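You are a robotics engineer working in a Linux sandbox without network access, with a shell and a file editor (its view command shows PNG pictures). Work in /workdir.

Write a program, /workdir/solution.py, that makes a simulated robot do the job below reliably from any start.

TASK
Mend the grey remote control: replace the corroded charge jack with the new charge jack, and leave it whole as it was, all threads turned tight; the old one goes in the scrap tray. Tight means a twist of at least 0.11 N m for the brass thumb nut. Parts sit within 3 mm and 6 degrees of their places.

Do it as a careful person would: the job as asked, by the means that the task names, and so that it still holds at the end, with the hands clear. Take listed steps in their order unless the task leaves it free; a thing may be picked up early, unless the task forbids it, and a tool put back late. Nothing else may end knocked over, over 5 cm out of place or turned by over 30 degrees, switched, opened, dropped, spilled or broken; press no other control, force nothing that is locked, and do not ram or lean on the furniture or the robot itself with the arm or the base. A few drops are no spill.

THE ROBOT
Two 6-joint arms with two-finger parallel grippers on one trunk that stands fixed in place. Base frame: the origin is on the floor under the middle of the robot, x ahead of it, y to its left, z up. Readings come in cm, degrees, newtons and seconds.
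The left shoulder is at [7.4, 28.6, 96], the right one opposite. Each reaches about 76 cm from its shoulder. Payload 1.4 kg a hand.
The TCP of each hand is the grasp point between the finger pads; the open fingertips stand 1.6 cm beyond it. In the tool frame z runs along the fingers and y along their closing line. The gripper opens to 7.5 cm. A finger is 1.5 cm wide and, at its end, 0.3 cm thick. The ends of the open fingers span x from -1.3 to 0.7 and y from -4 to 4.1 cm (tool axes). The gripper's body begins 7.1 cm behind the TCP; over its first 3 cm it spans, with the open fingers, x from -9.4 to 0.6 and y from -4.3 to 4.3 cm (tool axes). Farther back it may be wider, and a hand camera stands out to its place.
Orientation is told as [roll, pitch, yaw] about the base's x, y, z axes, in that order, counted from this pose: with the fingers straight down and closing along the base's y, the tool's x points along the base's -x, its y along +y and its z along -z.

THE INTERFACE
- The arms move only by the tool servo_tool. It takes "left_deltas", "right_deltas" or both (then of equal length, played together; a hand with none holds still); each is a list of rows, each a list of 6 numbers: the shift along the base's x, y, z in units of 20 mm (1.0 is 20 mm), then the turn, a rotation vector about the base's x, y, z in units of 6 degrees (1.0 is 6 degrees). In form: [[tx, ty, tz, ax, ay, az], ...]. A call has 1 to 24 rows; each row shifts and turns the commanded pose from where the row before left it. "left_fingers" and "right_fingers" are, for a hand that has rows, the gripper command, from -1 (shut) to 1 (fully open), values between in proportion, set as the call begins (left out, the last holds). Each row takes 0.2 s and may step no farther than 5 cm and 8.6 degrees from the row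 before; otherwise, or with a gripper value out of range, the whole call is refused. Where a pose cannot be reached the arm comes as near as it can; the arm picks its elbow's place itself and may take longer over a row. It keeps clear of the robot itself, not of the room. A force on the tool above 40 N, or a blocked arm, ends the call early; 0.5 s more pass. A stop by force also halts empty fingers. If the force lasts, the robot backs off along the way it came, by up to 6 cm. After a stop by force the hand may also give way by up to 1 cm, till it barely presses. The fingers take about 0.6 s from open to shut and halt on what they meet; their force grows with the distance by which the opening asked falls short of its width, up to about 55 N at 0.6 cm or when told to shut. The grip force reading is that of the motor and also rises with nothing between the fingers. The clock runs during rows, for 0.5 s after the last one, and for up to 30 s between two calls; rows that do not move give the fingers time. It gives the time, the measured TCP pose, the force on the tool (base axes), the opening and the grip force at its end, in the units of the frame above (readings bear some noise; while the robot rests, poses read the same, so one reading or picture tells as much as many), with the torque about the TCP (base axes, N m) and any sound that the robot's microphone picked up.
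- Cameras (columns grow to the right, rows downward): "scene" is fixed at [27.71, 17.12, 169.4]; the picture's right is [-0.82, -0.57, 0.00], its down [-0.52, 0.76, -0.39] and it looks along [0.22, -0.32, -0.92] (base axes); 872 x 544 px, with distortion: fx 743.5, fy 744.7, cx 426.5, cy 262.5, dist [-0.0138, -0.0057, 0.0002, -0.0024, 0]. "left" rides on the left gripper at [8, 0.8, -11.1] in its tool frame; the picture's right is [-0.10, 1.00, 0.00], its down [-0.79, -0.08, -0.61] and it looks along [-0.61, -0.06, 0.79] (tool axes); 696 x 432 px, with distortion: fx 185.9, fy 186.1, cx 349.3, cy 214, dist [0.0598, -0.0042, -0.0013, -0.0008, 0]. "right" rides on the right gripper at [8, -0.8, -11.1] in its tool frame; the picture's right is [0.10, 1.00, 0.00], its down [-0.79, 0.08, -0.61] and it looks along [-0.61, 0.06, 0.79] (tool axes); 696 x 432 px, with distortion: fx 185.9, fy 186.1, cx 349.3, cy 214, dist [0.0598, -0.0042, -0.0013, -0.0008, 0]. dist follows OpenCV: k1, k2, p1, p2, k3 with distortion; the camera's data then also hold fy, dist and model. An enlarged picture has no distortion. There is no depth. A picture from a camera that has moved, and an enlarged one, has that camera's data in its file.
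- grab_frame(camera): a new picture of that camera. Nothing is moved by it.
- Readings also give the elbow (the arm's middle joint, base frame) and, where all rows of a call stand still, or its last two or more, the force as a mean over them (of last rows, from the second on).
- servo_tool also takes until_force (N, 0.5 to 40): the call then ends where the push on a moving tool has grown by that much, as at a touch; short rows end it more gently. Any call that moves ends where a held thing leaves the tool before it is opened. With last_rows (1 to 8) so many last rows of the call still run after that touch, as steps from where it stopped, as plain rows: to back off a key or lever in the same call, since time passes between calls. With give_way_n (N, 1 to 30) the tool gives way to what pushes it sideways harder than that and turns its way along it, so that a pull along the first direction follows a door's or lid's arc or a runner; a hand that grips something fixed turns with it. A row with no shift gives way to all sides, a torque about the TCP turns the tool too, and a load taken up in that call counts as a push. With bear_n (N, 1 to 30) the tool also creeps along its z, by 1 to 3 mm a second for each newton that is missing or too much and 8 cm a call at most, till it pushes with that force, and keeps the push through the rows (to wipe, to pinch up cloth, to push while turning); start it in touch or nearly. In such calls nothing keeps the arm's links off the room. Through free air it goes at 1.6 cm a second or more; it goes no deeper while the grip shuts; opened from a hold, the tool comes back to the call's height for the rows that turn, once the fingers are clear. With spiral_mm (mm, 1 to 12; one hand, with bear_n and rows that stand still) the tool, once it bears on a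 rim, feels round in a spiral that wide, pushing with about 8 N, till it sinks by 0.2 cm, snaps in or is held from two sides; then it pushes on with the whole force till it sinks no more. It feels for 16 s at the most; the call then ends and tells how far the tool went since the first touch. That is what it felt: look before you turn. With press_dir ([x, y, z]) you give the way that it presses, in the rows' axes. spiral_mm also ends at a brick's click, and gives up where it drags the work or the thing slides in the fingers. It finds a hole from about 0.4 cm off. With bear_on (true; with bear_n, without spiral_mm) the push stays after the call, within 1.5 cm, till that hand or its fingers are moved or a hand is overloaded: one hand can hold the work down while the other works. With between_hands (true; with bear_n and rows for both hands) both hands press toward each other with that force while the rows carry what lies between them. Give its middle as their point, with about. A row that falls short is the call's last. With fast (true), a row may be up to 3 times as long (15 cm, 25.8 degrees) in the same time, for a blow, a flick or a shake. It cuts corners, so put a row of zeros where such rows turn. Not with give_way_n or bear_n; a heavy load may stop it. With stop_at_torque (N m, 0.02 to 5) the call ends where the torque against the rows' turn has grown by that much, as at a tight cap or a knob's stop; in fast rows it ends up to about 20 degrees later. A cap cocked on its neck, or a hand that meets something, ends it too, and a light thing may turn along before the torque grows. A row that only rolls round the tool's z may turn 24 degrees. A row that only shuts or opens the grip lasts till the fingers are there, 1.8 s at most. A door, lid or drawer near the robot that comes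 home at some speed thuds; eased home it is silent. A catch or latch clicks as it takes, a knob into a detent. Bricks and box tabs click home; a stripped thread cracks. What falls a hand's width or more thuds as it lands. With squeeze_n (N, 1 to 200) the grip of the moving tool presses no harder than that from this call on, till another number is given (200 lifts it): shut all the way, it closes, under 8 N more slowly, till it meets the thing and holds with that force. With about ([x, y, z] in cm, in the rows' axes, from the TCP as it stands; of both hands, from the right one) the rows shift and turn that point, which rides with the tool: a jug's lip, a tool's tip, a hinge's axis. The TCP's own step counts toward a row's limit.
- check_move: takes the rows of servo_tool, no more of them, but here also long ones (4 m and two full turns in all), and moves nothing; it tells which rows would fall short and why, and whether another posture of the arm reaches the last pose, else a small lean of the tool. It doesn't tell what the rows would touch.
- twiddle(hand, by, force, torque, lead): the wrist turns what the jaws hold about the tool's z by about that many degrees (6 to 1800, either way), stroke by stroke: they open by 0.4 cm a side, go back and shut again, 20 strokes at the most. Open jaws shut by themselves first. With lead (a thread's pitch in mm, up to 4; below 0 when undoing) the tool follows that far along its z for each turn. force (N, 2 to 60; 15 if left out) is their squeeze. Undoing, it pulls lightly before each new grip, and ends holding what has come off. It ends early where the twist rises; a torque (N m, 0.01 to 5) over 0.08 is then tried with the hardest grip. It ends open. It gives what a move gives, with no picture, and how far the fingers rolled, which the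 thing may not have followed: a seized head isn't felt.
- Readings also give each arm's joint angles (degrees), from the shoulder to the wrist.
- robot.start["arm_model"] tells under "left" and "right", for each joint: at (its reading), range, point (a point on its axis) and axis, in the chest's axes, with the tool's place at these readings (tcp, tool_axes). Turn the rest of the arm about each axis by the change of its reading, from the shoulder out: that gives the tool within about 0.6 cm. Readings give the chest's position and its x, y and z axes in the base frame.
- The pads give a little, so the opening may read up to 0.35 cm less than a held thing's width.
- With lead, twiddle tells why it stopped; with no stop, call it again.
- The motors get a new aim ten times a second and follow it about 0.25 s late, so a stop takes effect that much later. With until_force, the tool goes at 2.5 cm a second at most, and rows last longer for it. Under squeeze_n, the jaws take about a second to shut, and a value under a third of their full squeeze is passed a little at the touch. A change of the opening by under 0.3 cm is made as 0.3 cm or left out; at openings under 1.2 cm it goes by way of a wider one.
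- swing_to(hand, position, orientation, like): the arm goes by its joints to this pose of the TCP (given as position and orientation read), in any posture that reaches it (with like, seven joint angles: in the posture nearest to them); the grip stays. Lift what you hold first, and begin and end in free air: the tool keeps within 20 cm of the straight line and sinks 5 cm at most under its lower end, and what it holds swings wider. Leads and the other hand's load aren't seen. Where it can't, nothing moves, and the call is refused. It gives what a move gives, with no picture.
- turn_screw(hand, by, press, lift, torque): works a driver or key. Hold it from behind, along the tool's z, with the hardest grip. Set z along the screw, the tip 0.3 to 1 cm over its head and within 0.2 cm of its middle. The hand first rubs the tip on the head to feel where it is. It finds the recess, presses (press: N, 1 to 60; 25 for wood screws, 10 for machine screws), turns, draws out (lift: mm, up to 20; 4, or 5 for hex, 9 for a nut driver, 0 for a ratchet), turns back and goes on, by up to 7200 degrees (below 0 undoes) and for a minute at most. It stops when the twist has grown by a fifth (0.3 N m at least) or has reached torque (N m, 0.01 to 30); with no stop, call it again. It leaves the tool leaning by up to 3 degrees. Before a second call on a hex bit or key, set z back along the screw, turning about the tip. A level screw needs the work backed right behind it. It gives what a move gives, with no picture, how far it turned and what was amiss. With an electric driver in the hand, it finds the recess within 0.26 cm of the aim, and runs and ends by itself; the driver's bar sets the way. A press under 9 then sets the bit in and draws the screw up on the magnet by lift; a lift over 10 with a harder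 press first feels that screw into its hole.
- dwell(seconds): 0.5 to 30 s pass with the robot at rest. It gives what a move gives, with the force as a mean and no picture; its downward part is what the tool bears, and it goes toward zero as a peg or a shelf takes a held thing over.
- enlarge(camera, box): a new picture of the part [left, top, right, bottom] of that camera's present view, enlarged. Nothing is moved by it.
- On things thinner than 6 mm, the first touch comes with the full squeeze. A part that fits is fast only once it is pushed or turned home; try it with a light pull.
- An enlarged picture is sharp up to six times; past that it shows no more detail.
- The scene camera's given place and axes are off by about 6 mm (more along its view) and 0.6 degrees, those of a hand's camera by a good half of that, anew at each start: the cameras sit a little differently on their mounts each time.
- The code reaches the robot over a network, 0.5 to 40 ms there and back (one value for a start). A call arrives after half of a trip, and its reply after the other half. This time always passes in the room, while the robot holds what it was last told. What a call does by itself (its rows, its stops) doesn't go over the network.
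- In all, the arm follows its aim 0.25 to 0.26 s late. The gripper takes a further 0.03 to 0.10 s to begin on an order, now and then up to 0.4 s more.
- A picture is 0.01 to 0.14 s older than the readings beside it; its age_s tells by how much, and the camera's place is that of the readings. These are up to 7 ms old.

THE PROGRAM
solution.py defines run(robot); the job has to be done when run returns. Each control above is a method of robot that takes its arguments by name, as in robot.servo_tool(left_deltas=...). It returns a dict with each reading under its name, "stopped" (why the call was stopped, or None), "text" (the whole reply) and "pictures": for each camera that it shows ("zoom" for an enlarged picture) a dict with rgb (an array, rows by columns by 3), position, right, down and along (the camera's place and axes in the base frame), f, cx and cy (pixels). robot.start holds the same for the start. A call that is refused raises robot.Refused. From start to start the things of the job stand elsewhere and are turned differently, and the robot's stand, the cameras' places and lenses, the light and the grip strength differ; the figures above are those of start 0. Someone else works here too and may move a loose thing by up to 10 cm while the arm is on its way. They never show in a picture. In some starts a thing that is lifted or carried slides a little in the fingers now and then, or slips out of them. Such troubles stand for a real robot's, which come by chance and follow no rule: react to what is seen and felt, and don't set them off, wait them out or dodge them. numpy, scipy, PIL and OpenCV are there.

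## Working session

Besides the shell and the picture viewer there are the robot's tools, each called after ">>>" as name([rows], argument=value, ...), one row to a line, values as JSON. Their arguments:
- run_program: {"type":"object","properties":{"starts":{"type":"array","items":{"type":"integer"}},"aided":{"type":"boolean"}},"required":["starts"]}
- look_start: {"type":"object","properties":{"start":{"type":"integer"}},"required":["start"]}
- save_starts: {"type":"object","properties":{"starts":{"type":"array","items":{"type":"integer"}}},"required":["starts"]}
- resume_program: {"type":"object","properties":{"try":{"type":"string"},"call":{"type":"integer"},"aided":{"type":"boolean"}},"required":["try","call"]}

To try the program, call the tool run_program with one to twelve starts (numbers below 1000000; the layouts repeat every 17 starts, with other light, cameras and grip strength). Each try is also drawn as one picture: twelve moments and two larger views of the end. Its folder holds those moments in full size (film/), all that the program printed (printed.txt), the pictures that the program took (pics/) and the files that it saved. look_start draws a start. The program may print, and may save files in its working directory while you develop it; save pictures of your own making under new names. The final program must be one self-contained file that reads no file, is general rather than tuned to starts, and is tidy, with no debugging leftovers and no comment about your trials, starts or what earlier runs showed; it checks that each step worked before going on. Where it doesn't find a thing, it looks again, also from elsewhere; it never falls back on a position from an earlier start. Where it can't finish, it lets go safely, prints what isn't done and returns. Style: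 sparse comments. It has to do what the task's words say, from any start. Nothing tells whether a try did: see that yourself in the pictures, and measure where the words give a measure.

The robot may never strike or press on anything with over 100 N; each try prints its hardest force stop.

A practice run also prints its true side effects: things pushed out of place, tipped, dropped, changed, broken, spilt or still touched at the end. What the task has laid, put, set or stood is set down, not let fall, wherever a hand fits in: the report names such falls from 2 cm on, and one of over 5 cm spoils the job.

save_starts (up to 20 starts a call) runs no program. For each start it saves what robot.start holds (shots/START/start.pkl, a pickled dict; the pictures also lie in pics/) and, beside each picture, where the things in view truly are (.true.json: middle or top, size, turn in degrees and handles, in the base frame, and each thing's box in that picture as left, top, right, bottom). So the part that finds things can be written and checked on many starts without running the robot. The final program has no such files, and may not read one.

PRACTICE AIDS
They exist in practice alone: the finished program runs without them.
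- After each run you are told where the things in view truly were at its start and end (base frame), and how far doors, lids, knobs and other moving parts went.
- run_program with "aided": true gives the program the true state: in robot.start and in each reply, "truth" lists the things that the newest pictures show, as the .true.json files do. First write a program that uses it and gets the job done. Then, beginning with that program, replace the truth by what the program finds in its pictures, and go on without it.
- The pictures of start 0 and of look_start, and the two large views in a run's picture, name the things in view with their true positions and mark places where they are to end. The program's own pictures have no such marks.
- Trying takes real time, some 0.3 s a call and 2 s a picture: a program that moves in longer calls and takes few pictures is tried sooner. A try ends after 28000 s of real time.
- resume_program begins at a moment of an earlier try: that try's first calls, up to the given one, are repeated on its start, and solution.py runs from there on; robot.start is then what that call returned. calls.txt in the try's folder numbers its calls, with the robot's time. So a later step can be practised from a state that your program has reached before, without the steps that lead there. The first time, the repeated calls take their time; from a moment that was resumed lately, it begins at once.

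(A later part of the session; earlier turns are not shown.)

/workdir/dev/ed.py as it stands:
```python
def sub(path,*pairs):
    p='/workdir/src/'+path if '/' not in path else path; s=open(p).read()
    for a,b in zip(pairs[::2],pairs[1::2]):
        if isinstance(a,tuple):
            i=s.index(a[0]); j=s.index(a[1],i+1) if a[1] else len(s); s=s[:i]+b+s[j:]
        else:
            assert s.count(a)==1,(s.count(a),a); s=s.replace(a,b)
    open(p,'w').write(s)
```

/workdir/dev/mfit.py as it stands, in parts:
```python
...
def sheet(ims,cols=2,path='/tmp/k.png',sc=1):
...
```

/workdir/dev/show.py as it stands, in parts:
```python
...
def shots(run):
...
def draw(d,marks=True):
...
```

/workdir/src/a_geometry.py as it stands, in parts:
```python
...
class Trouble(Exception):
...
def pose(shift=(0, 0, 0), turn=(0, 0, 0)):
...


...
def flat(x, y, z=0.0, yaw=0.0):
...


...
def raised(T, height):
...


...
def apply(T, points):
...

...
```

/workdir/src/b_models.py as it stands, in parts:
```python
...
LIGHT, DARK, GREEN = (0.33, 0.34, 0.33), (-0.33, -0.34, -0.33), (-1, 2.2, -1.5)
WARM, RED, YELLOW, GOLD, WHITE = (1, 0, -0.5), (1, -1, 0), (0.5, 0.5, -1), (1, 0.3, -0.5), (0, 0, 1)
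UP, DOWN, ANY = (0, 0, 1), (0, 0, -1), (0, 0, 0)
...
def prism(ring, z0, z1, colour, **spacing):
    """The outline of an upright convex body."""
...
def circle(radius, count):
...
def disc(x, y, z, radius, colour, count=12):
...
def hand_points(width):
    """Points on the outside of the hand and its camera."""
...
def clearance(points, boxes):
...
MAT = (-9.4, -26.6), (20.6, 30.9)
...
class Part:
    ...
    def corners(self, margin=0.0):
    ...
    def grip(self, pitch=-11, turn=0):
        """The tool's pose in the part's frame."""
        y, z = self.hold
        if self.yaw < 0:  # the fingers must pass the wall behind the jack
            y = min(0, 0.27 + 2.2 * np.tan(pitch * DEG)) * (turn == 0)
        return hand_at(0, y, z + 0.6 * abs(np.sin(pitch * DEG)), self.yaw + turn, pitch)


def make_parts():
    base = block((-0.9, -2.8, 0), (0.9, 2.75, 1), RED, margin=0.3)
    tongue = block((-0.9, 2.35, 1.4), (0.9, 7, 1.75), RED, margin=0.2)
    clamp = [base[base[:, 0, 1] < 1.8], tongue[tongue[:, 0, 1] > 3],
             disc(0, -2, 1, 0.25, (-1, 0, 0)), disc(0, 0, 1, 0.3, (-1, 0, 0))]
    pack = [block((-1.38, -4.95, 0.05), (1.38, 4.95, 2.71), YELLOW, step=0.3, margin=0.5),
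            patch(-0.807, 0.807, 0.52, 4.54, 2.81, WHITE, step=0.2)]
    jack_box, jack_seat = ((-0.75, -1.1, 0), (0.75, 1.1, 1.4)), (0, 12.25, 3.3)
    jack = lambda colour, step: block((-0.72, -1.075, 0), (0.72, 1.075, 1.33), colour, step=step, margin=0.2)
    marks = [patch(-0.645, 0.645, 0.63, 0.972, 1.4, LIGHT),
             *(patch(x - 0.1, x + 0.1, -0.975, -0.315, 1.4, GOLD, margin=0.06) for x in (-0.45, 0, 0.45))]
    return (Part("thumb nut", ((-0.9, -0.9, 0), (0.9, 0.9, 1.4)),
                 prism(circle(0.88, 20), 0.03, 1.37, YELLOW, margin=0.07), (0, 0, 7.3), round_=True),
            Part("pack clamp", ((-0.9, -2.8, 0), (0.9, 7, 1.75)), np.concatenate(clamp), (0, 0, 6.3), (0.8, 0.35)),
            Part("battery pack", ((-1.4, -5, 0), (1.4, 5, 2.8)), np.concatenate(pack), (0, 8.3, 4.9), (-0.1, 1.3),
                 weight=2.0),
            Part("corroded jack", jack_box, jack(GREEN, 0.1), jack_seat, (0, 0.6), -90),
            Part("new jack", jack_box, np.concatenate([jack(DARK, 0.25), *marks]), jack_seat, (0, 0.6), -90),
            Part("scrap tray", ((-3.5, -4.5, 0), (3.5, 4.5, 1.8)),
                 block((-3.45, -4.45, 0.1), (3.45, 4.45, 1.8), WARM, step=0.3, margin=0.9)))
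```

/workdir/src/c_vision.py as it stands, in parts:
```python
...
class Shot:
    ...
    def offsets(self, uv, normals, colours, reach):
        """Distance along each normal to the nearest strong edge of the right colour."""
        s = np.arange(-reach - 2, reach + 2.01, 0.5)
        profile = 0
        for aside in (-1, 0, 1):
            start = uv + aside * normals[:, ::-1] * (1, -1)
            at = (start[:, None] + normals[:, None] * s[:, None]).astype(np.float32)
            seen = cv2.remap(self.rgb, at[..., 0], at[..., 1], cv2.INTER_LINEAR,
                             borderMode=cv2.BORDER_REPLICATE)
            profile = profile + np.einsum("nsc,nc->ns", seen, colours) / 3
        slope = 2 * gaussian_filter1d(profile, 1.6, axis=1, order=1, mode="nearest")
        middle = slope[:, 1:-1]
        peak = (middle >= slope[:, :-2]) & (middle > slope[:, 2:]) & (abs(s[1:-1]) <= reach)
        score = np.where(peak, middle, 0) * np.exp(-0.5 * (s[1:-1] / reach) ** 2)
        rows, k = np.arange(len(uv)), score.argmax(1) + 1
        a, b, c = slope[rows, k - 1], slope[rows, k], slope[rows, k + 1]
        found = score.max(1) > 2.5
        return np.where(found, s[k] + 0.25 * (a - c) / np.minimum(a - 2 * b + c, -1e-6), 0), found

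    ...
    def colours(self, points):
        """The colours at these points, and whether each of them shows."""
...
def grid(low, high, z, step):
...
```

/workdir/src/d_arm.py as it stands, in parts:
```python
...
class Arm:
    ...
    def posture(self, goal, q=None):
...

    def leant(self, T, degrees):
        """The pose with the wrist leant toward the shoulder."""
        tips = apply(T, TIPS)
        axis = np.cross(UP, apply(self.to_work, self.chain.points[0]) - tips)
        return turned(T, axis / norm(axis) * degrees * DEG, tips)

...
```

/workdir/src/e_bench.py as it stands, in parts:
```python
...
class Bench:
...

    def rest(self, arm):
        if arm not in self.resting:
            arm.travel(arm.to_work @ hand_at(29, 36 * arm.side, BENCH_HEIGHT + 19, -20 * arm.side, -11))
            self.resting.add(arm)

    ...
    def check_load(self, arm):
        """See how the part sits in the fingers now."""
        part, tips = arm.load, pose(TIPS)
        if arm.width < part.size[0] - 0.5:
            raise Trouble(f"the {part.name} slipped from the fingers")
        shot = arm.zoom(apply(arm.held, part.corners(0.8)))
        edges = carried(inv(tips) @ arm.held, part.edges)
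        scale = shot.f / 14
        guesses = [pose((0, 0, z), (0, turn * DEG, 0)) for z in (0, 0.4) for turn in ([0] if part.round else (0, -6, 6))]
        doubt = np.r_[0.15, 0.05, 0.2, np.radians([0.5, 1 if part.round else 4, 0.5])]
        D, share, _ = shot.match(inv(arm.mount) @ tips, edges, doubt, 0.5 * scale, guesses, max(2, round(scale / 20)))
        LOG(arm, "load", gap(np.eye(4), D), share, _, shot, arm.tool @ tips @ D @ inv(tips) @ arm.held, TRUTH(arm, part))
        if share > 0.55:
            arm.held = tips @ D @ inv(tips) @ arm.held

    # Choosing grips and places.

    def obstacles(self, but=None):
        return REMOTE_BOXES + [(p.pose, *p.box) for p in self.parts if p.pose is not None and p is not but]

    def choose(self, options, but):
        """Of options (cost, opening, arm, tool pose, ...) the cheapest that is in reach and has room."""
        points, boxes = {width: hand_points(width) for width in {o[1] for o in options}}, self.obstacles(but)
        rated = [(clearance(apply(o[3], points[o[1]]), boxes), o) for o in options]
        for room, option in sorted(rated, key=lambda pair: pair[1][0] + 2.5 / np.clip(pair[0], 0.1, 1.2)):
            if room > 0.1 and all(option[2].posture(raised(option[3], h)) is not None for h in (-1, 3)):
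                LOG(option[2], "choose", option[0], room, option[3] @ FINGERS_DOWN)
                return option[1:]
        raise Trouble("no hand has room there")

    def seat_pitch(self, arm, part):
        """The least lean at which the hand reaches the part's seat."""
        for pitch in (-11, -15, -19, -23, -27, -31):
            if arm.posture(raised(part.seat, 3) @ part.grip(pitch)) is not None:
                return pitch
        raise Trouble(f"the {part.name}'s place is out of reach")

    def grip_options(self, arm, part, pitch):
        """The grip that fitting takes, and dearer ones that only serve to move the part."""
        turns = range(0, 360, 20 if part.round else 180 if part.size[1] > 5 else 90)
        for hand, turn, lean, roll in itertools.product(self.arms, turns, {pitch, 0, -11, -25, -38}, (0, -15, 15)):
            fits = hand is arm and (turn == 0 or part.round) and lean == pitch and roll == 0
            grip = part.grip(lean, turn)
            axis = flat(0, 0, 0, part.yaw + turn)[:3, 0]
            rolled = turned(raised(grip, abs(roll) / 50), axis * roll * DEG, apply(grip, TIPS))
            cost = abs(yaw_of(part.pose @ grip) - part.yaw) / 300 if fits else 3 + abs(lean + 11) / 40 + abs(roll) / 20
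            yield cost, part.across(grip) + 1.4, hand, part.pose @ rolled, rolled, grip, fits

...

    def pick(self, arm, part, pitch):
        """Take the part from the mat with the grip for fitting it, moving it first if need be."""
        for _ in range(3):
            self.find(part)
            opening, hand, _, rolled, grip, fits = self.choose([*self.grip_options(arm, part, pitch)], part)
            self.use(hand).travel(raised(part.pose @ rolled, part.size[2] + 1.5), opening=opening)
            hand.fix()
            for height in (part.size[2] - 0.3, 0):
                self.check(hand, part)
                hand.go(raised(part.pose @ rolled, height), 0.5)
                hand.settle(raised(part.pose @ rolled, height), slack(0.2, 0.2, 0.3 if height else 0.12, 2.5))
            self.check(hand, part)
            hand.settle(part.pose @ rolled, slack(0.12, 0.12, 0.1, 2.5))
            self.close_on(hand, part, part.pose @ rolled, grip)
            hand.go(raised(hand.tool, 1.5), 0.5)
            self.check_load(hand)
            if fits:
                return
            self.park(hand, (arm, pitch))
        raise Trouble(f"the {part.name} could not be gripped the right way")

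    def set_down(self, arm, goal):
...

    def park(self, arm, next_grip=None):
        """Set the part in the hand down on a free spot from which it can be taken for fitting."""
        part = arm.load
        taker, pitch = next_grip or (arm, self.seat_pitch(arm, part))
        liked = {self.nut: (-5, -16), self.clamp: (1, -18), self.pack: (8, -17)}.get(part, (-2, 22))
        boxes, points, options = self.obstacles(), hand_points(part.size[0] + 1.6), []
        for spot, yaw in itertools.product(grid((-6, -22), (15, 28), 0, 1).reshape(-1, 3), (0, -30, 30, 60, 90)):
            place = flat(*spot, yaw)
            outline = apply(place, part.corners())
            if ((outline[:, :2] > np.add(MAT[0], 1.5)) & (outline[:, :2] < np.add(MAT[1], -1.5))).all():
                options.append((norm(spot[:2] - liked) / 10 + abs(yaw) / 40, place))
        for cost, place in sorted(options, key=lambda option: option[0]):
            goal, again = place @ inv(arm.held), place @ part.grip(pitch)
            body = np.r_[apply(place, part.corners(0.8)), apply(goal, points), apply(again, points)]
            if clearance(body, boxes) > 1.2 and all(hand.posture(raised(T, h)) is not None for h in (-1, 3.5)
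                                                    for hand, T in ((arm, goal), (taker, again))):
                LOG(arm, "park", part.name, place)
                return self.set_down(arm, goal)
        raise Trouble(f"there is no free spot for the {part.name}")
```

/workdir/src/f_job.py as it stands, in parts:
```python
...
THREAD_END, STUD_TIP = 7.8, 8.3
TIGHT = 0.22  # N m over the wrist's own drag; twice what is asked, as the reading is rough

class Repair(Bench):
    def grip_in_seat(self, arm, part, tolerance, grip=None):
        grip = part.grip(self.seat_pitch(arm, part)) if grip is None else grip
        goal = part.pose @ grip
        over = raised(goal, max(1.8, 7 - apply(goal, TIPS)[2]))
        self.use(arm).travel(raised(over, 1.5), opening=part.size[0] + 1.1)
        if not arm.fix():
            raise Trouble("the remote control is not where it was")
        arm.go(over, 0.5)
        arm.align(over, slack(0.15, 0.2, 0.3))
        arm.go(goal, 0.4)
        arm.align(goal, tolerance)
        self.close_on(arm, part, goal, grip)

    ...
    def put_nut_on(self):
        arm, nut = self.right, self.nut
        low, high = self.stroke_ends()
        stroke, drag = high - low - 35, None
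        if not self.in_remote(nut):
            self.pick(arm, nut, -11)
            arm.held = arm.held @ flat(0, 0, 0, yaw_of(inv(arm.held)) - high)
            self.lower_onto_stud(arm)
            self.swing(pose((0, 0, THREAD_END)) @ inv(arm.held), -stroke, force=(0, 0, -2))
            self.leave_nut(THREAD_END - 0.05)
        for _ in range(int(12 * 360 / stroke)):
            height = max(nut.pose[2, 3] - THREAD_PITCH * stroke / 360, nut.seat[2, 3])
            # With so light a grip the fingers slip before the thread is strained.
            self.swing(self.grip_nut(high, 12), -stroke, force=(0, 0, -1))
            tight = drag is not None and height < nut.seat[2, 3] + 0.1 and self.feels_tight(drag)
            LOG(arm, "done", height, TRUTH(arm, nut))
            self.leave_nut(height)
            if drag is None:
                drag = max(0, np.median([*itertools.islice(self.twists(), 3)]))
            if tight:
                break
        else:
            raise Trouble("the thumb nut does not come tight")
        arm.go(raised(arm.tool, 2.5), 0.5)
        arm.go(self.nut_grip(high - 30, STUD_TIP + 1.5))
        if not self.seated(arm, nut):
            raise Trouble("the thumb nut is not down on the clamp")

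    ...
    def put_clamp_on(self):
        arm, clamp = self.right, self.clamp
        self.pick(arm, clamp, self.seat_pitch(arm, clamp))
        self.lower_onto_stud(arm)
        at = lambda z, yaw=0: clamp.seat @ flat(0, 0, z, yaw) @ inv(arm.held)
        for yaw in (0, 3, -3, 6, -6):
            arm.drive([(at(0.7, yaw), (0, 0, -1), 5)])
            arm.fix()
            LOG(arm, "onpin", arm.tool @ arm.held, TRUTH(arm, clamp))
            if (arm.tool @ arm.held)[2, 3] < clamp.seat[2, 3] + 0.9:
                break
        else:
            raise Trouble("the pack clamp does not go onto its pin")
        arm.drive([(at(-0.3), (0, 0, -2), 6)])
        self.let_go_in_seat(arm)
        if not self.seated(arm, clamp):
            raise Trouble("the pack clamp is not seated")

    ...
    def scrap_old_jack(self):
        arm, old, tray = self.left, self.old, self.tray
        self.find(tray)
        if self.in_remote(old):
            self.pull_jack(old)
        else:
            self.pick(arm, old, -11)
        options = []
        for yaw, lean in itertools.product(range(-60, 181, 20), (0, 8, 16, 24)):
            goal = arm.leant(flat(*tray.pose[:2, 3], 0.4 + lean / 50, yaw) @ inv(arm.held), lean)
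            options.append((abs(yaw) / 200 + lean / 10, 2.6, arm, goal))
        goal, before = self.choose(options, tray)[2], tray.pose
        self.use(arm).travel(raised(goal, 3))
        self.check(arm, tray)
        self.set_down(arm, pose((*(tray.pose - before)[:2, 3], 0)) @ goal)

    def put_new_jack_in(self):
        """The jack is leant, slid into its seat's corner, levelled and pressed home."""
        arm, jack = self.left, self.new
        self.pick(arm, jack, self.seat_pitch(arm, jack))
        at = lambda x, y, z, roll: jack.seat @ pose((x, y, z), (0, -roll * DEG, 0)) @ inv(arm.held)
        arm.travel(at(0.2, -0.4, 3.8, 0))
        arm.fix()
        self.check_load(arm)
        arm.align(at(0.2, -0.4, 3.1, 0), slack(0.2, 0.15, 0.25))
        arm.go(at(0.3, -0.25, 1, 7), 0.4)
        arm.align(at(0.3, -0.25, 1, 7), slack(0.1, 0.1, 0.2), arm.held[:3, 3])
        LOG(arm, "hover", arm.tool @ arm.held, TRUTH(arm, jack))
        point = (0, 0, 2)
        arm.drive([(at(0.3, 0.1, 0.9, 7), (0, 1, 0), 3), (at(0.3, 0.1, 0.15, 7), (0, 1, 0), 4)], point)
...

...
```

```bash
cd /workdir && for s in 1 5; do echo "#### $s"; awk '/===== 7/,0' runs/031_start$s/log.txt | grep -E "sight|load|onstud|onpin|twist|done|TROUBLE|drive" | cut -c1-150 | head -52; done; grep undone runs/031_start*/log.txt | awk '{print $1,$4,$7,$8}' | tr '\n' ' '; python dev/show.py 031_start1,031_start5 "tag=='sight' and n in (463,618)" 2 1.0
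```

```text
#### 1
308 r sight pack clamp [0.78 -18.62 -0.31 -0.34 -0.11 -0.30] 0.97 1.00 T(0.80 -18.33 0.02 y-0 t0)
310 r sight pack clamp [0.77 -18.65 -0.31 -0.37 -0.03 -0.26] 0.96 1.00 T(0.80 -18.33 0.02 y-0 t0)
312 r sight pack clamp [0.74 -18.50 -0.34 -0.21 -0.68 -0.13] 0.97 1.00 T(0.80 -18.33 0.02 y-0 t0)
315 r load [-0.01 0.00 -0.00 -0.09 -0.13 0.05] 0.94 90 [0.74 -18.49 1.07 -0.09 0.65 -0.03] T(0.80 -18.33 1.42 y-0 t0)
319 r load [0.04 -0.00 -0.07 -0.01 0.53 0.07] 0.91 87 [-0.10 0.10 10.01 -0.27 -0.17 -0.23] T(-0.10 0.07 10.12 y-0 t0)
326 r onstud [0.01 0.08 7.74 0.11 0.08 0.44] T(-0.10 0.07 7.83 y-0 t0)
327 r drive [-0.08 -0.04 -0.30 -0.09 0.07 0.14] (0, 0, -1) [-0.40 0.10 1.50] 1.70 
328 r onpin [-0.08 -0.00 6.77 0.05 0.16 0.23] T(-0.10 -0.03 6.83 y-0 t0)
329 r drive [0.01 0.03 0.14 -0.15 0.06 0.31] (0, 0, -2) [0.30 -0.20 10.20] 1.70 
334 r sight pack clamp [0.05 0.06 6.15 0.37 -0.14 0.35] 0.86 1.00 T(0.00 -0.03 6.33 y-0 t0)
337 r sight thumb nut [-5.61 -16.40 -0.01 -0.10 0.28 0.13] 0.77 1.00 T(-5.60 -16.13 0.00 y44 t0)
339 r sight thumb nut [-5.62 -16.39 -0.08 -0.13 0.38 0.13] 0.82 1.00 T(-5.60 -16.13 0.00 y44 t0)
343 r sight thumb nut [-5.61 -16.44 -0.06 -0.16 0.26 0.13] 0.79 1.00 T(-5.60 -16.13 0.00 y44 t0)
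349 r load [-0.11 0.01 0.13 -0.03 0.07 0.01] 0.91 30 [-5.54 -16.26 1.31 -0.22 -0.01 -0.31] T(-5.50 -16.13 1.50 y44 t0)
353 r load [0.02 0.00 -0.01 -0.03 0.02 0.01] 0.47 16 [-0.03 -0.11 10.18 0.16 -0.32 -0.40] T(-0.10 -0.13 10.30 y99 t0)
367 r onstud [-0.05 0.01 7.71 0.16 0.08 -0.19] T(-0.10 -0.03 7.80 y100 t0)
375 r done 7.71 T(-0.10 -0.03 7.70 y132 t0)
378 r twist 3 [0.07 -0.05 0.04] 0.08 
379 r twist 6 [0.07 -0.01 0.05] 0.20 
380 r twist 9 [0.10 -0.01 0.07] 0.37 
384 r done 7.67 T(-0.10 -0.03 7.70 y-39 t0)
390 r done 7.64 T(-0.10 -0.03 7.60 y152 t0)
396 r done 7.60 T(-0.10 -0.03 7.60 y-15 t0)
402 r done 7.56 T(-0.10 -0.03 7.60 y178 t0)
408 r done 7.52 T(0.00 -0.03 7.50 y8 t0)
414 r done 7.49 T(-0.10 -0.03 7.50 y-159 t0)
420 r done 7.45 T(0.00 -0.03 7.40 y43 t0)
426 r done 7.41 T(-0.10 -0.03 7.40 y-128 t0)
434 r twist 3 [0.03 0.09 0.07] 0.08 
435 r twist 6 [0.03 0.10 0.09] 0.19 
436 r twist 9 [0.03 0.06 0.07] 0.24 
436 r done 7.37 T(0.00 -0.03 7.40 y55 t0)
444 r twist 3 [-0.14 0.10 0.02] -0.16 
445 r twist 6 [-0.10 0.13 0.09] 0.10 
446 r twist 9 [-0.05 0.07 0.09] 0.13 
446 r done 7.33 T(0.00 -0.03 7.30 y-123 t0)
454 r twist 3 [0.27 -0.19 0.23] 1.02 
455 r twist 6 [0.29 -0.14 0.25] 1.59 
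456 r twist 9 [0.24 -0.19 0.32] 1.84 
456 r done 7.30 T(-0.10 0.07 7.30 y96 t0)
463 r sight thumb nut [0.07 -0.14 7.57 0.01 -0.03 0.00] 0.38 1.00 T(-0.10 0.07 7.30 y95 t0)
TROUBLE the thumb nut is not down on the clamp
470 r sight thumb nut [21.27 -24.29 0.15 -0.00 0.01 0.00] 0.13 0.80 T(-0.10 0.07 7.30 y95 t0)
471 r sight thumb nut [0.77 18.93 -0.11 -0.01 -0.01 -0.00] 0.31 0.46 T(-0.10 0.07 7.30 y95 t0)
475 r sight thumb nut [1.74 20.39 -0.11 0.00 0.03 -0.00] 0.89 0.32 T(-0.10 0.07 7.30 y95 t0)
479 r sight thumb nut [-5.58 31.15 0.23 -0.03 0.02 0.00] 0.18 0.80 T(-0.10 0.07 7.30 y95 t0)
483 r sight thumb nut [0.56 19.75 -0.13 -0.02 -0.01 -0.00] 0.38 0.52 T(-0.10 0.07 7.30 y95 t0)
487 r sight thumb nut [0.24 20.66 -0.11 -0.02 0.02 -0.00] 0.42 0.43 T(-0.10 0.07 7.30 y95 t0)
498 l sight thumb nut [-6.62 -26.69 0.28 0.03 0.01 -0.00] 0.28 0.52 T(-0.10 0.07 7.30 y95 t0)
TROUBLE the thumb nut was not found
511 r sight thumb nut [21.22 -25.09 0.20 0.00 0.02 -0.00] 0.12 0.77 T(-0.10 0.07 7.30 y95 t0)
512 r sight thumb nut [0.71 19.09 -0.10 -0.02 -0.05 0.00] 0.33 0.48 T(-0.10 0.07 7.30 y95 t0)
#### 5
437 r sight pack clamp [1.17 -18.05 -0.25 0.03 0.25 0.37] 0.98 1.00 T(1.10 -18.03 0.02 y-0 t0)
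439 r sight pack clamp [1.13 -18.14 -0.20 -0.15 0.13 0.40] 0.97 1.00 T(1.10 -18.03 0.02 y-0 t0)
442 r sight pack clamp [1.15 -18.15 -0.22 -0.05 0.09 0.22] 0.98 1.00 T(1.10 -18.03 0.02 y-0 t0)
445 r load [-0.02 -0.00 0.02 -0.04 -0.29 0.17] 0.96 96 [1.00 -18.11 1.28 0.24 -0.06 0.32] T(1.00 -18.03 1.52 y-0 t0)
448 r load [0.02 0.00 -0.02 -0.03 0.41 -0.21] 0.95 95 [-0.40 -0.28 9.18 -0.72 0.63 -0.05] T(-0.40 -0.43 9.33 y-0 t1)
456 r onstud [-0.09 0.02 7.41 0.08 -0.18 0.27] T(-0.10 -0.13 7.52 y-0 t0)
457 r drive [-0.04 0.03 -0.53 -0.11 0.41 -0.11] (0, 0, -1) [-5.40 -2.10 -0.30] 1.70 
458 r onpin [-0.09 0.04 6.50 -0.11 0.40 -0.04] T(-0.10 -0.13 6.62 y-0 t1)
459 r drive [-0.13 -0.04 0.01 -0.12 0.10 -0.01] (0, 0, -2) [-0.80 -1.00 12.20] 1.70 
464 r sight pack clamp [-0.06 -0.04 6.26 -0.15 0.06 -0.03] 0.89 1.00 T(-0.10 -0.13 6.33 y-0 t0)
466 r sight thumb nut [-5.11 -16.27 -0.10 -0.02 0.45 -0.21] 0.86 1.00 T(-5.10 -16.13 0.00 y139 t0)
468 r sight thumb nut [-5.13 -16.26 -0.12 -0.02 0.49 -0.21] 0.86 1.00 T(-5.10 -16.13 0.00 y139 t0)
473 r sight thumb nut [-5.11 -16.25 -0.16 -0.03 0.67 -0.22] 0.88 1.00 T(-5.10 -16.13 0.00 y139 t0)
478 r load [-0.00 -0.00 0.00 -0.02 -0.01 0.01] 0.91 30 [-5.24 -16.20 1.26 -0.02 0.26 0.00] T(-5.20 -16.13 1.40 y139 t0)
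481 r load [0.01 0.00 -0.01 -0.02 0.01 0.01] 0.73 24 [0.01 0.10 9.83 -0.06 0.28 -0.00] T(0.00 0.07 9.80 y169 t0)
488 r onstud [-0.17 -0.12 8.06 0.10 -0.07 -0.11] T(-0.20 -0.13 8.10 y169 t0)
491 r load [-0.13 0.03 0.16 -0.03 0.01 0.01] 0.67 22 [-0.07 0.16 8.80 -0.03 -0.08 0.08] T(0.00 -0.03 9.00 y170 t0)
499 r onstud [-0.08 -0.13 7.93 -0.16 0.04 -0.35] T(0.00 -0.33 8.10 y169 t1)
511 r done 7.71 T(-0.10 -0.03 7.70 y-151 t0)
514 r twist 3 [0.05 -0.03 0.05] 0.09 
515 r twist 6 [0.06 -0.03 0.01] 0.09 
516 r twist 9 [0.05 -0.08 0.05] 0.08 
523 r done 7.68 T(-0.10 -0.03 7.70 y51 t0)
529 r done 7.64 T(-0.10 -0.03 7.60 y-108 t0)
537 r done 7.61 T(-0.10 -0.03 7.60 y93 t0)
543 r done 7.57 T(-0.10 -0.03 7.60 y-63 t0)
549 r done 7.54 T(-0.10 -0.03 7.50 y138 t0)
556 r done 7.50 T(-0.10 -0.03 7.50 y-18 t0)
562 r done 7.47 T(-0.10 -0.03 7.50 y-177 t0)
568 r done 7.43 T(-0.10 -0.03 7.40 y26 t0)
576 r twist 3 [-0.01 0.10 0.07] 0.32 
577 r twist 6 [0.02 0.07 0.08] 0.37 
578 r twist 9 [-0.02 0.11 0.08] -0.01 
578 r done 7.39 T(-0.10 -0.03 7.40 y-146 t0)
586 r twist 3 [0.10 0.00 0.11] 0.26 
587 r twist 6 [0.08 -0.01 0.06] 0.17 
588 r twist 9 [0.08 0.03 0.08] 0.16 
589 r twist 12 [-0.02 -0.03 0.06] 0.40 
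589 r done 7.36 T(-0.10 -0.03 7.40 y44 t0)
597 r twist 3 [0.05 0.11 0.03] 0.27 
598 r twist 6 [0.04 0.12 0.04] 0.02 
599 r twist 9 [-0.02 0.11 0.06] 0.20 
599 r done 7.32 T(-0.10 -0.03 7.30 y-116 t0)
607 r twist 3 [0.15 -0.16 0.13] 0.86 
608 r twist 6 [0.13 -0.16 0.22] 0.96 
609 r twist 9 [0.17 -0.13 0.23] 1.15 
610 r twist 12 [0.02 -0.12 0.22] 1.44 
611 r twist 15 [0.03 -0.16 0.29] 1.43 
611 r done 7.30 T(0.00 -0.03 7.30 y79 t0)
618 r sight thumb nut [0.00 -0.00 7.25 0.00 -0.03 0.00] 0.57 1.00 T(-0.10 -0.03 7.30 y79 t0)
runs/031_start0/log.txt:41 7.34 7.30 y-172 runs/031_start0/log.txt:48 7.39 7.40 y22 runs/031_start0/log.txt:55 7.43 7.40 y-142 runs/031_start0/log.txt:61 7.47 7.50 y50 runs/031_start0/log.txt:69 7.52 7.50 y-120 runs/031_start0/log.txt:75 7.56 7.50 y75 runs/031_start0/log.txt:82 7.60 7.60 y-89 runs/031_start0/log.txt:89 7.65 7.60 y99 runs/031_start0/log.txt:95 7.69 7.70 y-67 runs/031_start0/log.txt:103 7.73 7.70 y128 runs/031_start0/log.txt:114 7.78 7.80 y-38 runs/031_start0/log.txt:125 7.80 7.80 y157 runs/031_start1/log.txt:25 7.35 7.30 y-150 runs/031_start1/log.txt:33 7.39 7.40 y58 runs/031_start1/log.txt:40 7.44 7.40 y-101 runs/031_start1/log.txt:47 7.48 7.50 y105 runs/031_start1/log.txt:54 7.53 7.50 y-56 runs/031_start1/log.txt:61 7.57 7.60 y154 runs/031_start1/log.txt:68 7.62 7.60 y-4 runs/031_start1/log.txt:74 7.66 7.70 y-158 runs/031_start1/log.txt:83 7.71 7.70 y44 runs/031_start1/log.txt:94 7.76 7.70 y-107 runs/031_start1/log.txt:106 7.80 7.80 y99 runs/031_start5/log.txt:42 7.34 7.30 y-171 runs/031_start5/log.txt:49 7.39 7.40 y22 runs/031_start5/log.txt:55 7.43 7.40 y-141 runs/031_start5/log.txt:61 7.47 7.50 y51 runs/031_start5/log.txt:67 7.52 7.50 y-116 runs/031_start5/log.txt:73 7.56 7.60 y81 runs/031_start5/log.txt:80 7.60 7.60 y-84 runs/031_start5/log.txt:86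 7.65 7.60 y109 runs/031_start5/log.txt:93 7.69 7.70 y-56 runs/031_start5/log.txt:99 7.73 7.70 y140 runs/031_start5/log.txt:110 7.78 7.80 y-26 runs/031_start5/log.txt:123 7.80 8.10 y169 2 [463, 618]
```

View /tmp/k.png

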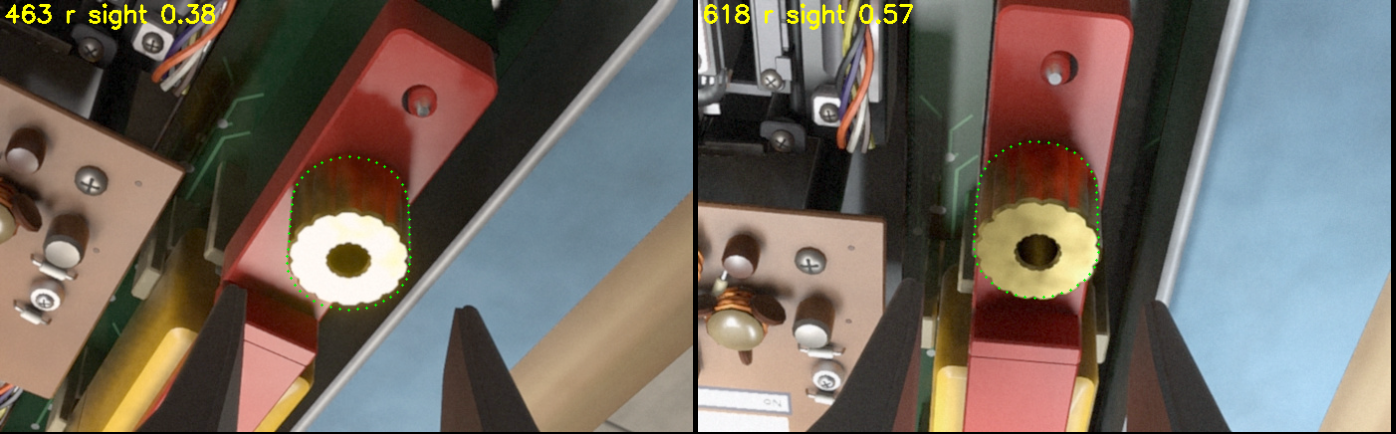

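```bash
cd /workdir && cat > dev/partshots.py <<'EOF'
import sys,glob,re; sys.path.insert(0,'/workdir/dev')
from show import *
def partshots(runs,nedges):
    for run in runs:
        for p in sorted(glob.glob(f'/workdir/runs/{run}*/shots.pkl')):
            r=p.split('/')[-2]
            for d in shots(r):
                L=d['last']
                if L and L['edges'] is not None and d['tag'] in('sight','load') and len(L['edges']) in nedges: d['run']=r; yield d
EOF
cat > /tmp/n1.py <<'EOF'
import sys; sys.path.insert(0,'/workdir/dev')
from partshots import *
nut=make_parts()[0]; print(len(nut.edges))
D=[d for d in partshots(['028','030','031'],[len(nut.edges)]) if d['tag']=='load' or d['last']['r'][1]>.56]
print(len(D)); sheet([draw(d,0)[30:400,140:560] for d in D[:32]],8,sc=.55)
EOF
python /tmp/n1.py
```

```text
480
29
```

View /tmp/k.png

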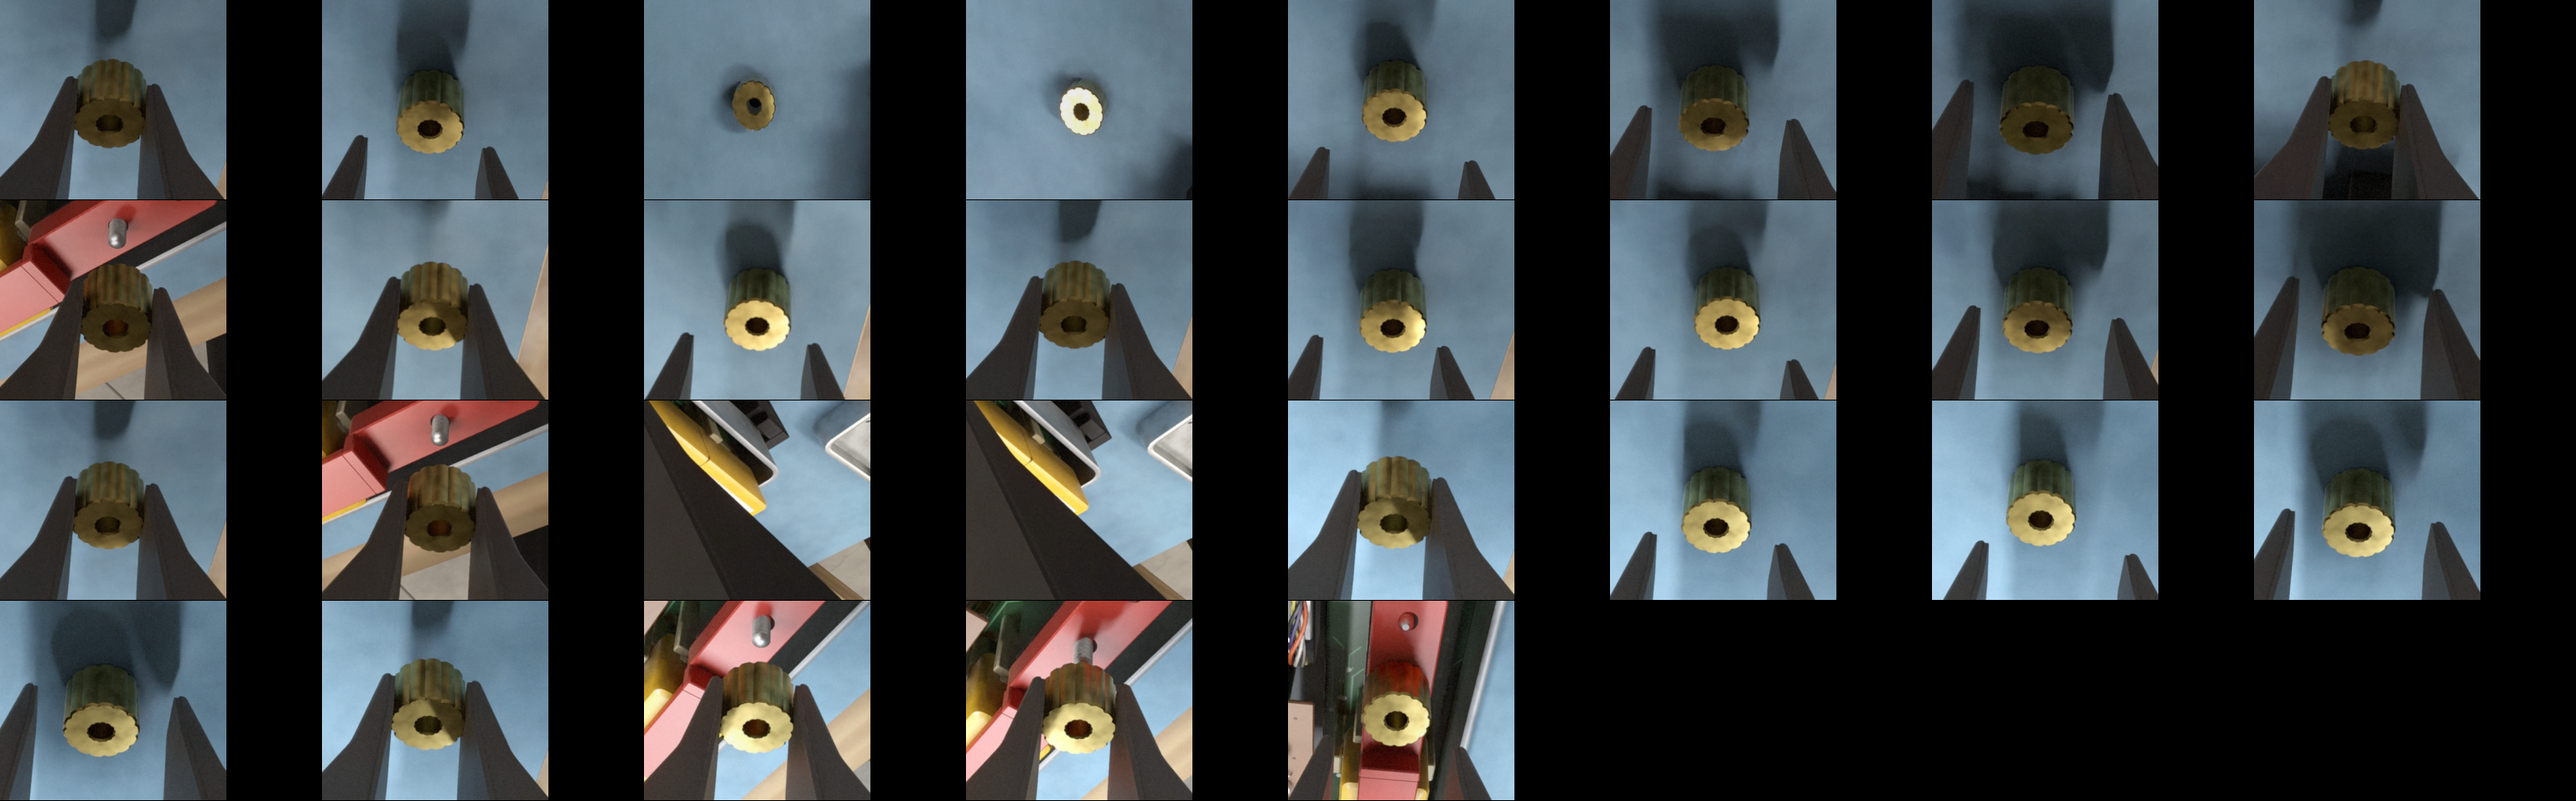

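```bash
cd /workdir && cat /tmp/plan.py; cat > /tmp/e4.py <<'EOF'
import sys; sys.path.insert(0,'/workdir/dev')
from ed import sub
sub('c_vision.py',
'''            seen = cv2.remap(self.rgb, at[..., 0], at[..., 1], cv2.INTER_LINEAR,
                             borderMode=cv2.BORDER_REPLICATE)
            profile = profile + np.einsum("nsc,nc->ns", seen, colours) / 3
        slope = 2 * gaussian_filter1d(profile, 1.6, axis=1, order=1, mode="nearest")
''','''            profile = profile + cv2.remap(self.rgb, at[..., 0], at[..., 1], cv2.INTER_LINEAR,
                                          borderMode=cv2.BORDER_REPLICATE) / 3
        change = 2 * gaussian_filter1d(profile, 1.6, axis=1, order=1, mode="nearest")
        slope = np.where(colours.any(1)[:, None], np.einsum("nsc,nc->ns", change, colours), norm(change, axis=2) / 2)
''')
sub('b_models.py',
'''prism(circle(0.88, 20), 0.03, 1.37, YELLOW, margin=0.07), (0, 0, 7.3), round_=True),''','''np.concatenate(nut), (0, 0, 7.3), round_=True),''',
'''def make_parts():
''','''def make_parts():
    nut = [prism(circle(0.88, 20), 0.03, 1.37, YELLOW, margin=0.07),
           disc(0, 0, 1.4, 0.86, ANY, 20), disc(0, 0, 1.4, 0.31, DARK)]
''',
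'''(0, 8.3, 4.9), (-0.1, 1.3),
                 weight=2.0),''','''(0, 8.3, 4.9), (0, 1.3),
                 -90, weight=2.0),''',
'if self.yaw < 0:  # the fingers must pass the wall behind the jack','if self.yaw < 0:  # the leaning fingers must pass the case\'s end wall')
sub('e_bench.py',
'''    def rest(self, arm):''','''    def fitter(self, part):
        return self.left if part.yaw < 0 else self.right

    def rest(self, arm):''',
'''        if share > 0.55:
            arm.held = tips @ D @ inv(tips) @ arm.held
''','''        if share > 0.55:
            seen, middle = tips @ D @ inv(tips) @ arm.held, part.box.mean(0)
            # A small part's distance is seen badly, so along the line of sight the likeliest shift is taken.
            ray, likely = apply(seen, middle) - arm.mount[:3, 3], np.array([0.08, 0.05, 0.2])
            shift, ray = (apply(seen, middle) - apply(arm.held, middle)) / likely, ray / norm(ray)
            back = -(ray / likely) @ shift / (norm(ray / likely) ** 2 + (part.size[1] / 0.3) ** 2)
            arm.held = pose(back * ray) @ seen
''',
'''    def seat_pitch(self, arm, part):''','''    def seat_pitch(self, part):''',
'''            if arm.posture(raised(part.seat, 3) @ part.grip(pitch)) is not None:''','''            if self.fitter(part).posture(raised(part.seat, 3) @ part.grip(pitch)) is not None:''',
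'''    def grip_options(self, arm, part, pitch):
        """The grip that fitting takes, and dearer ones that only serve to move the part."""
''','''    def grip_options(self, part):
        """The grip that fitting takes, and dearer ones that only serve to move the part."""
        arm, pitch = self.fitter(part), self.seat_pitch(part)
''',
'def pick(self, arm, part, pitch):','def pick(self, part):',
'self.grip_options(arm, part, pitch)','self.grip_options(part)',
'self.park(hand, (arm, pitch))','self.park(hand)',
('    def park(self',None),'''    def free_spot(self, arm):
        """A place on the mat for the part in the hand, from which it can be taken for fitting."""
        part = arm.load
        liked = {self.nut: (-4, -16), self.clamp: (3, -18), self.pack: (-6, 22)}.get(part, (-1, 22))
        taker, grip = self.fitter(part), part.grip(self.seat_pitch(part))
        boxes, hand, options = self.obstacles(), hand_points(part.size[0] + 1.6), []
        body = np.concatenate(np.linspace(part.corners(), part.corners()[::-1], 5))
        for spot, yaw in itertools.product(grid((-7, -22), (17, 28), 0, 1).reshape(-1, 3), (0, -30, 30, -60, 60, 90)):
            place = flat(*spot, yaw)
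            outline = apply(place, body)
            if ((outline[:, :2] > np.add(MAT[0], 0.9)) & (outline[:, :2] < np.add(MAT[1], -0.9))).all():
                room = min(clearance(outline, boxes), 5)
                if room > 1.8:
                    options.append((norm(spot[:2] - liked) / 10 + abs(yaw) / 40 + 6 / room, place))
        for _, place in sorted(options, key=lambda option: option[0]):
            moves = (arm, place @ inv(arm.held)), (taker, place @ grip)
            if all(clearance(apply(T, hand), boxes) > 1.2 and who.reaches(T) for who, T in moves):
                LOG(arm, "park", part.name, place)
                return place
        raise Trouble(f"there is no free spot for the {part.name}")

    def park(self, arm):
        self.set_down(arm, self.free_spot(arm) @ inv(arm.held))
''',
'all(option[2].posture(raised(option[3], h)) is not None for h in (-1, 3))','option[2].reaches(option[3])')
sub('d_arm.py','''    def leant(self''','''    def reaches(self, goal):
        return all(self.posture(raised(goal, height)) is not None for height in (-1, 3))

    def leant(self''')
sub('f_job.py',
'TIGHT = 0.22  # N m over the wrist\'s own drag; twice what is asked, as the reading is rough','TIGHT = 0.27  # N m over the wrist\'s own drag: well over what is asked, as the reading is rough',
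'self.seat_pitch(arm, part)) if grip','self.seat_pitch(part)) if grip',
'self.pick(arm, nut, -11)','self.pick(nut)',
'self.pick(arm, clamp, self.seat_pitch(arm, clamp))','self.pick(clamp)',
'self.pick(arm, old, -11)','self.pick(old)',
'self.pick(arm, jack, self.seat_pitch(arm, jack))','self.pick(jack)')
EOF
python /tmp/e4.py
```

```text
import sys,json,os,time; sys.path.insert(0,'/workdir/dev'); os.chdir('/tmp')
import lib
from lib import *
class Rb: truth={}
def fmt(T): 
    p=apply(T,TIPS); e=Rotation.from_matrix((T@FINGERS_DOWN)[:3,:3]).as_euler('yxz',degrees=True); return '(%.0f %.0f y%.0f p%.0f r%.0f)'%(p[0],p[1],e[2],e[0],e[1])
for s in range(17):
    st=pickle.load(open(f'/workdir/shots/{s}/start.pkl','rb')); T={}; r=Rb(); r.start=st; t0=time.time()
    for c in ('scene','left','right'):
        for t in json.load(open(f'/workdir/shots/{s}/pics/000_{c}.true.json'))['things']:
            if 'centre' in t: T[t['name']]=t
    W=flat(*(np.array(T['grey remote control']['centre'][:2])-(6,4.17)),75.2)
    J=Repair(r); out=[]
    for a in J.arms: a.locate(W)
    for p in (J.new,J.tray): t=T[NAMES[p.name]]; p.pose=inv(W)@flat(*t['centre'][:2],75.2,t['yaw']+90)
    def sd(arm,goal): out.append(arm.name[0]+fmt(goal)); arm.load.pose=goal@arm.held; arm.load=None
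    J.set_down=sd
    try:
        out.append(str([int(v) for v in J.stroke_ends()]))
        for p in J.parts[:3]:
            pi=J.seat_pitch(J.right,p); J.right.load=p; p.pose=None; J.right.held=inv(p.grip(pi)); J.park(J.right)
        pi=J.seat_pitch(J.left,J.new); out.append('| jack')
        for k in range(2):
            hand,G,rolled,grip,fits=J.choose(J.grip_options(J.left,J.new,pi),3.1,J.new); out.append(hand.name[0].upper()+fmt(G)+'%.1f'%clearance(apply(G,hand_points(3.1)),J.obstacles(J.new)))
            if fits: break
            hand.load=J.new; J.new.pose=None; hand.held=inv(grip); J.park(hand,(J.left,pi))
    except Trouble as e: out.append(str(e))
    print(s,*out,'%.0fs'%(time.time()-t0))
```

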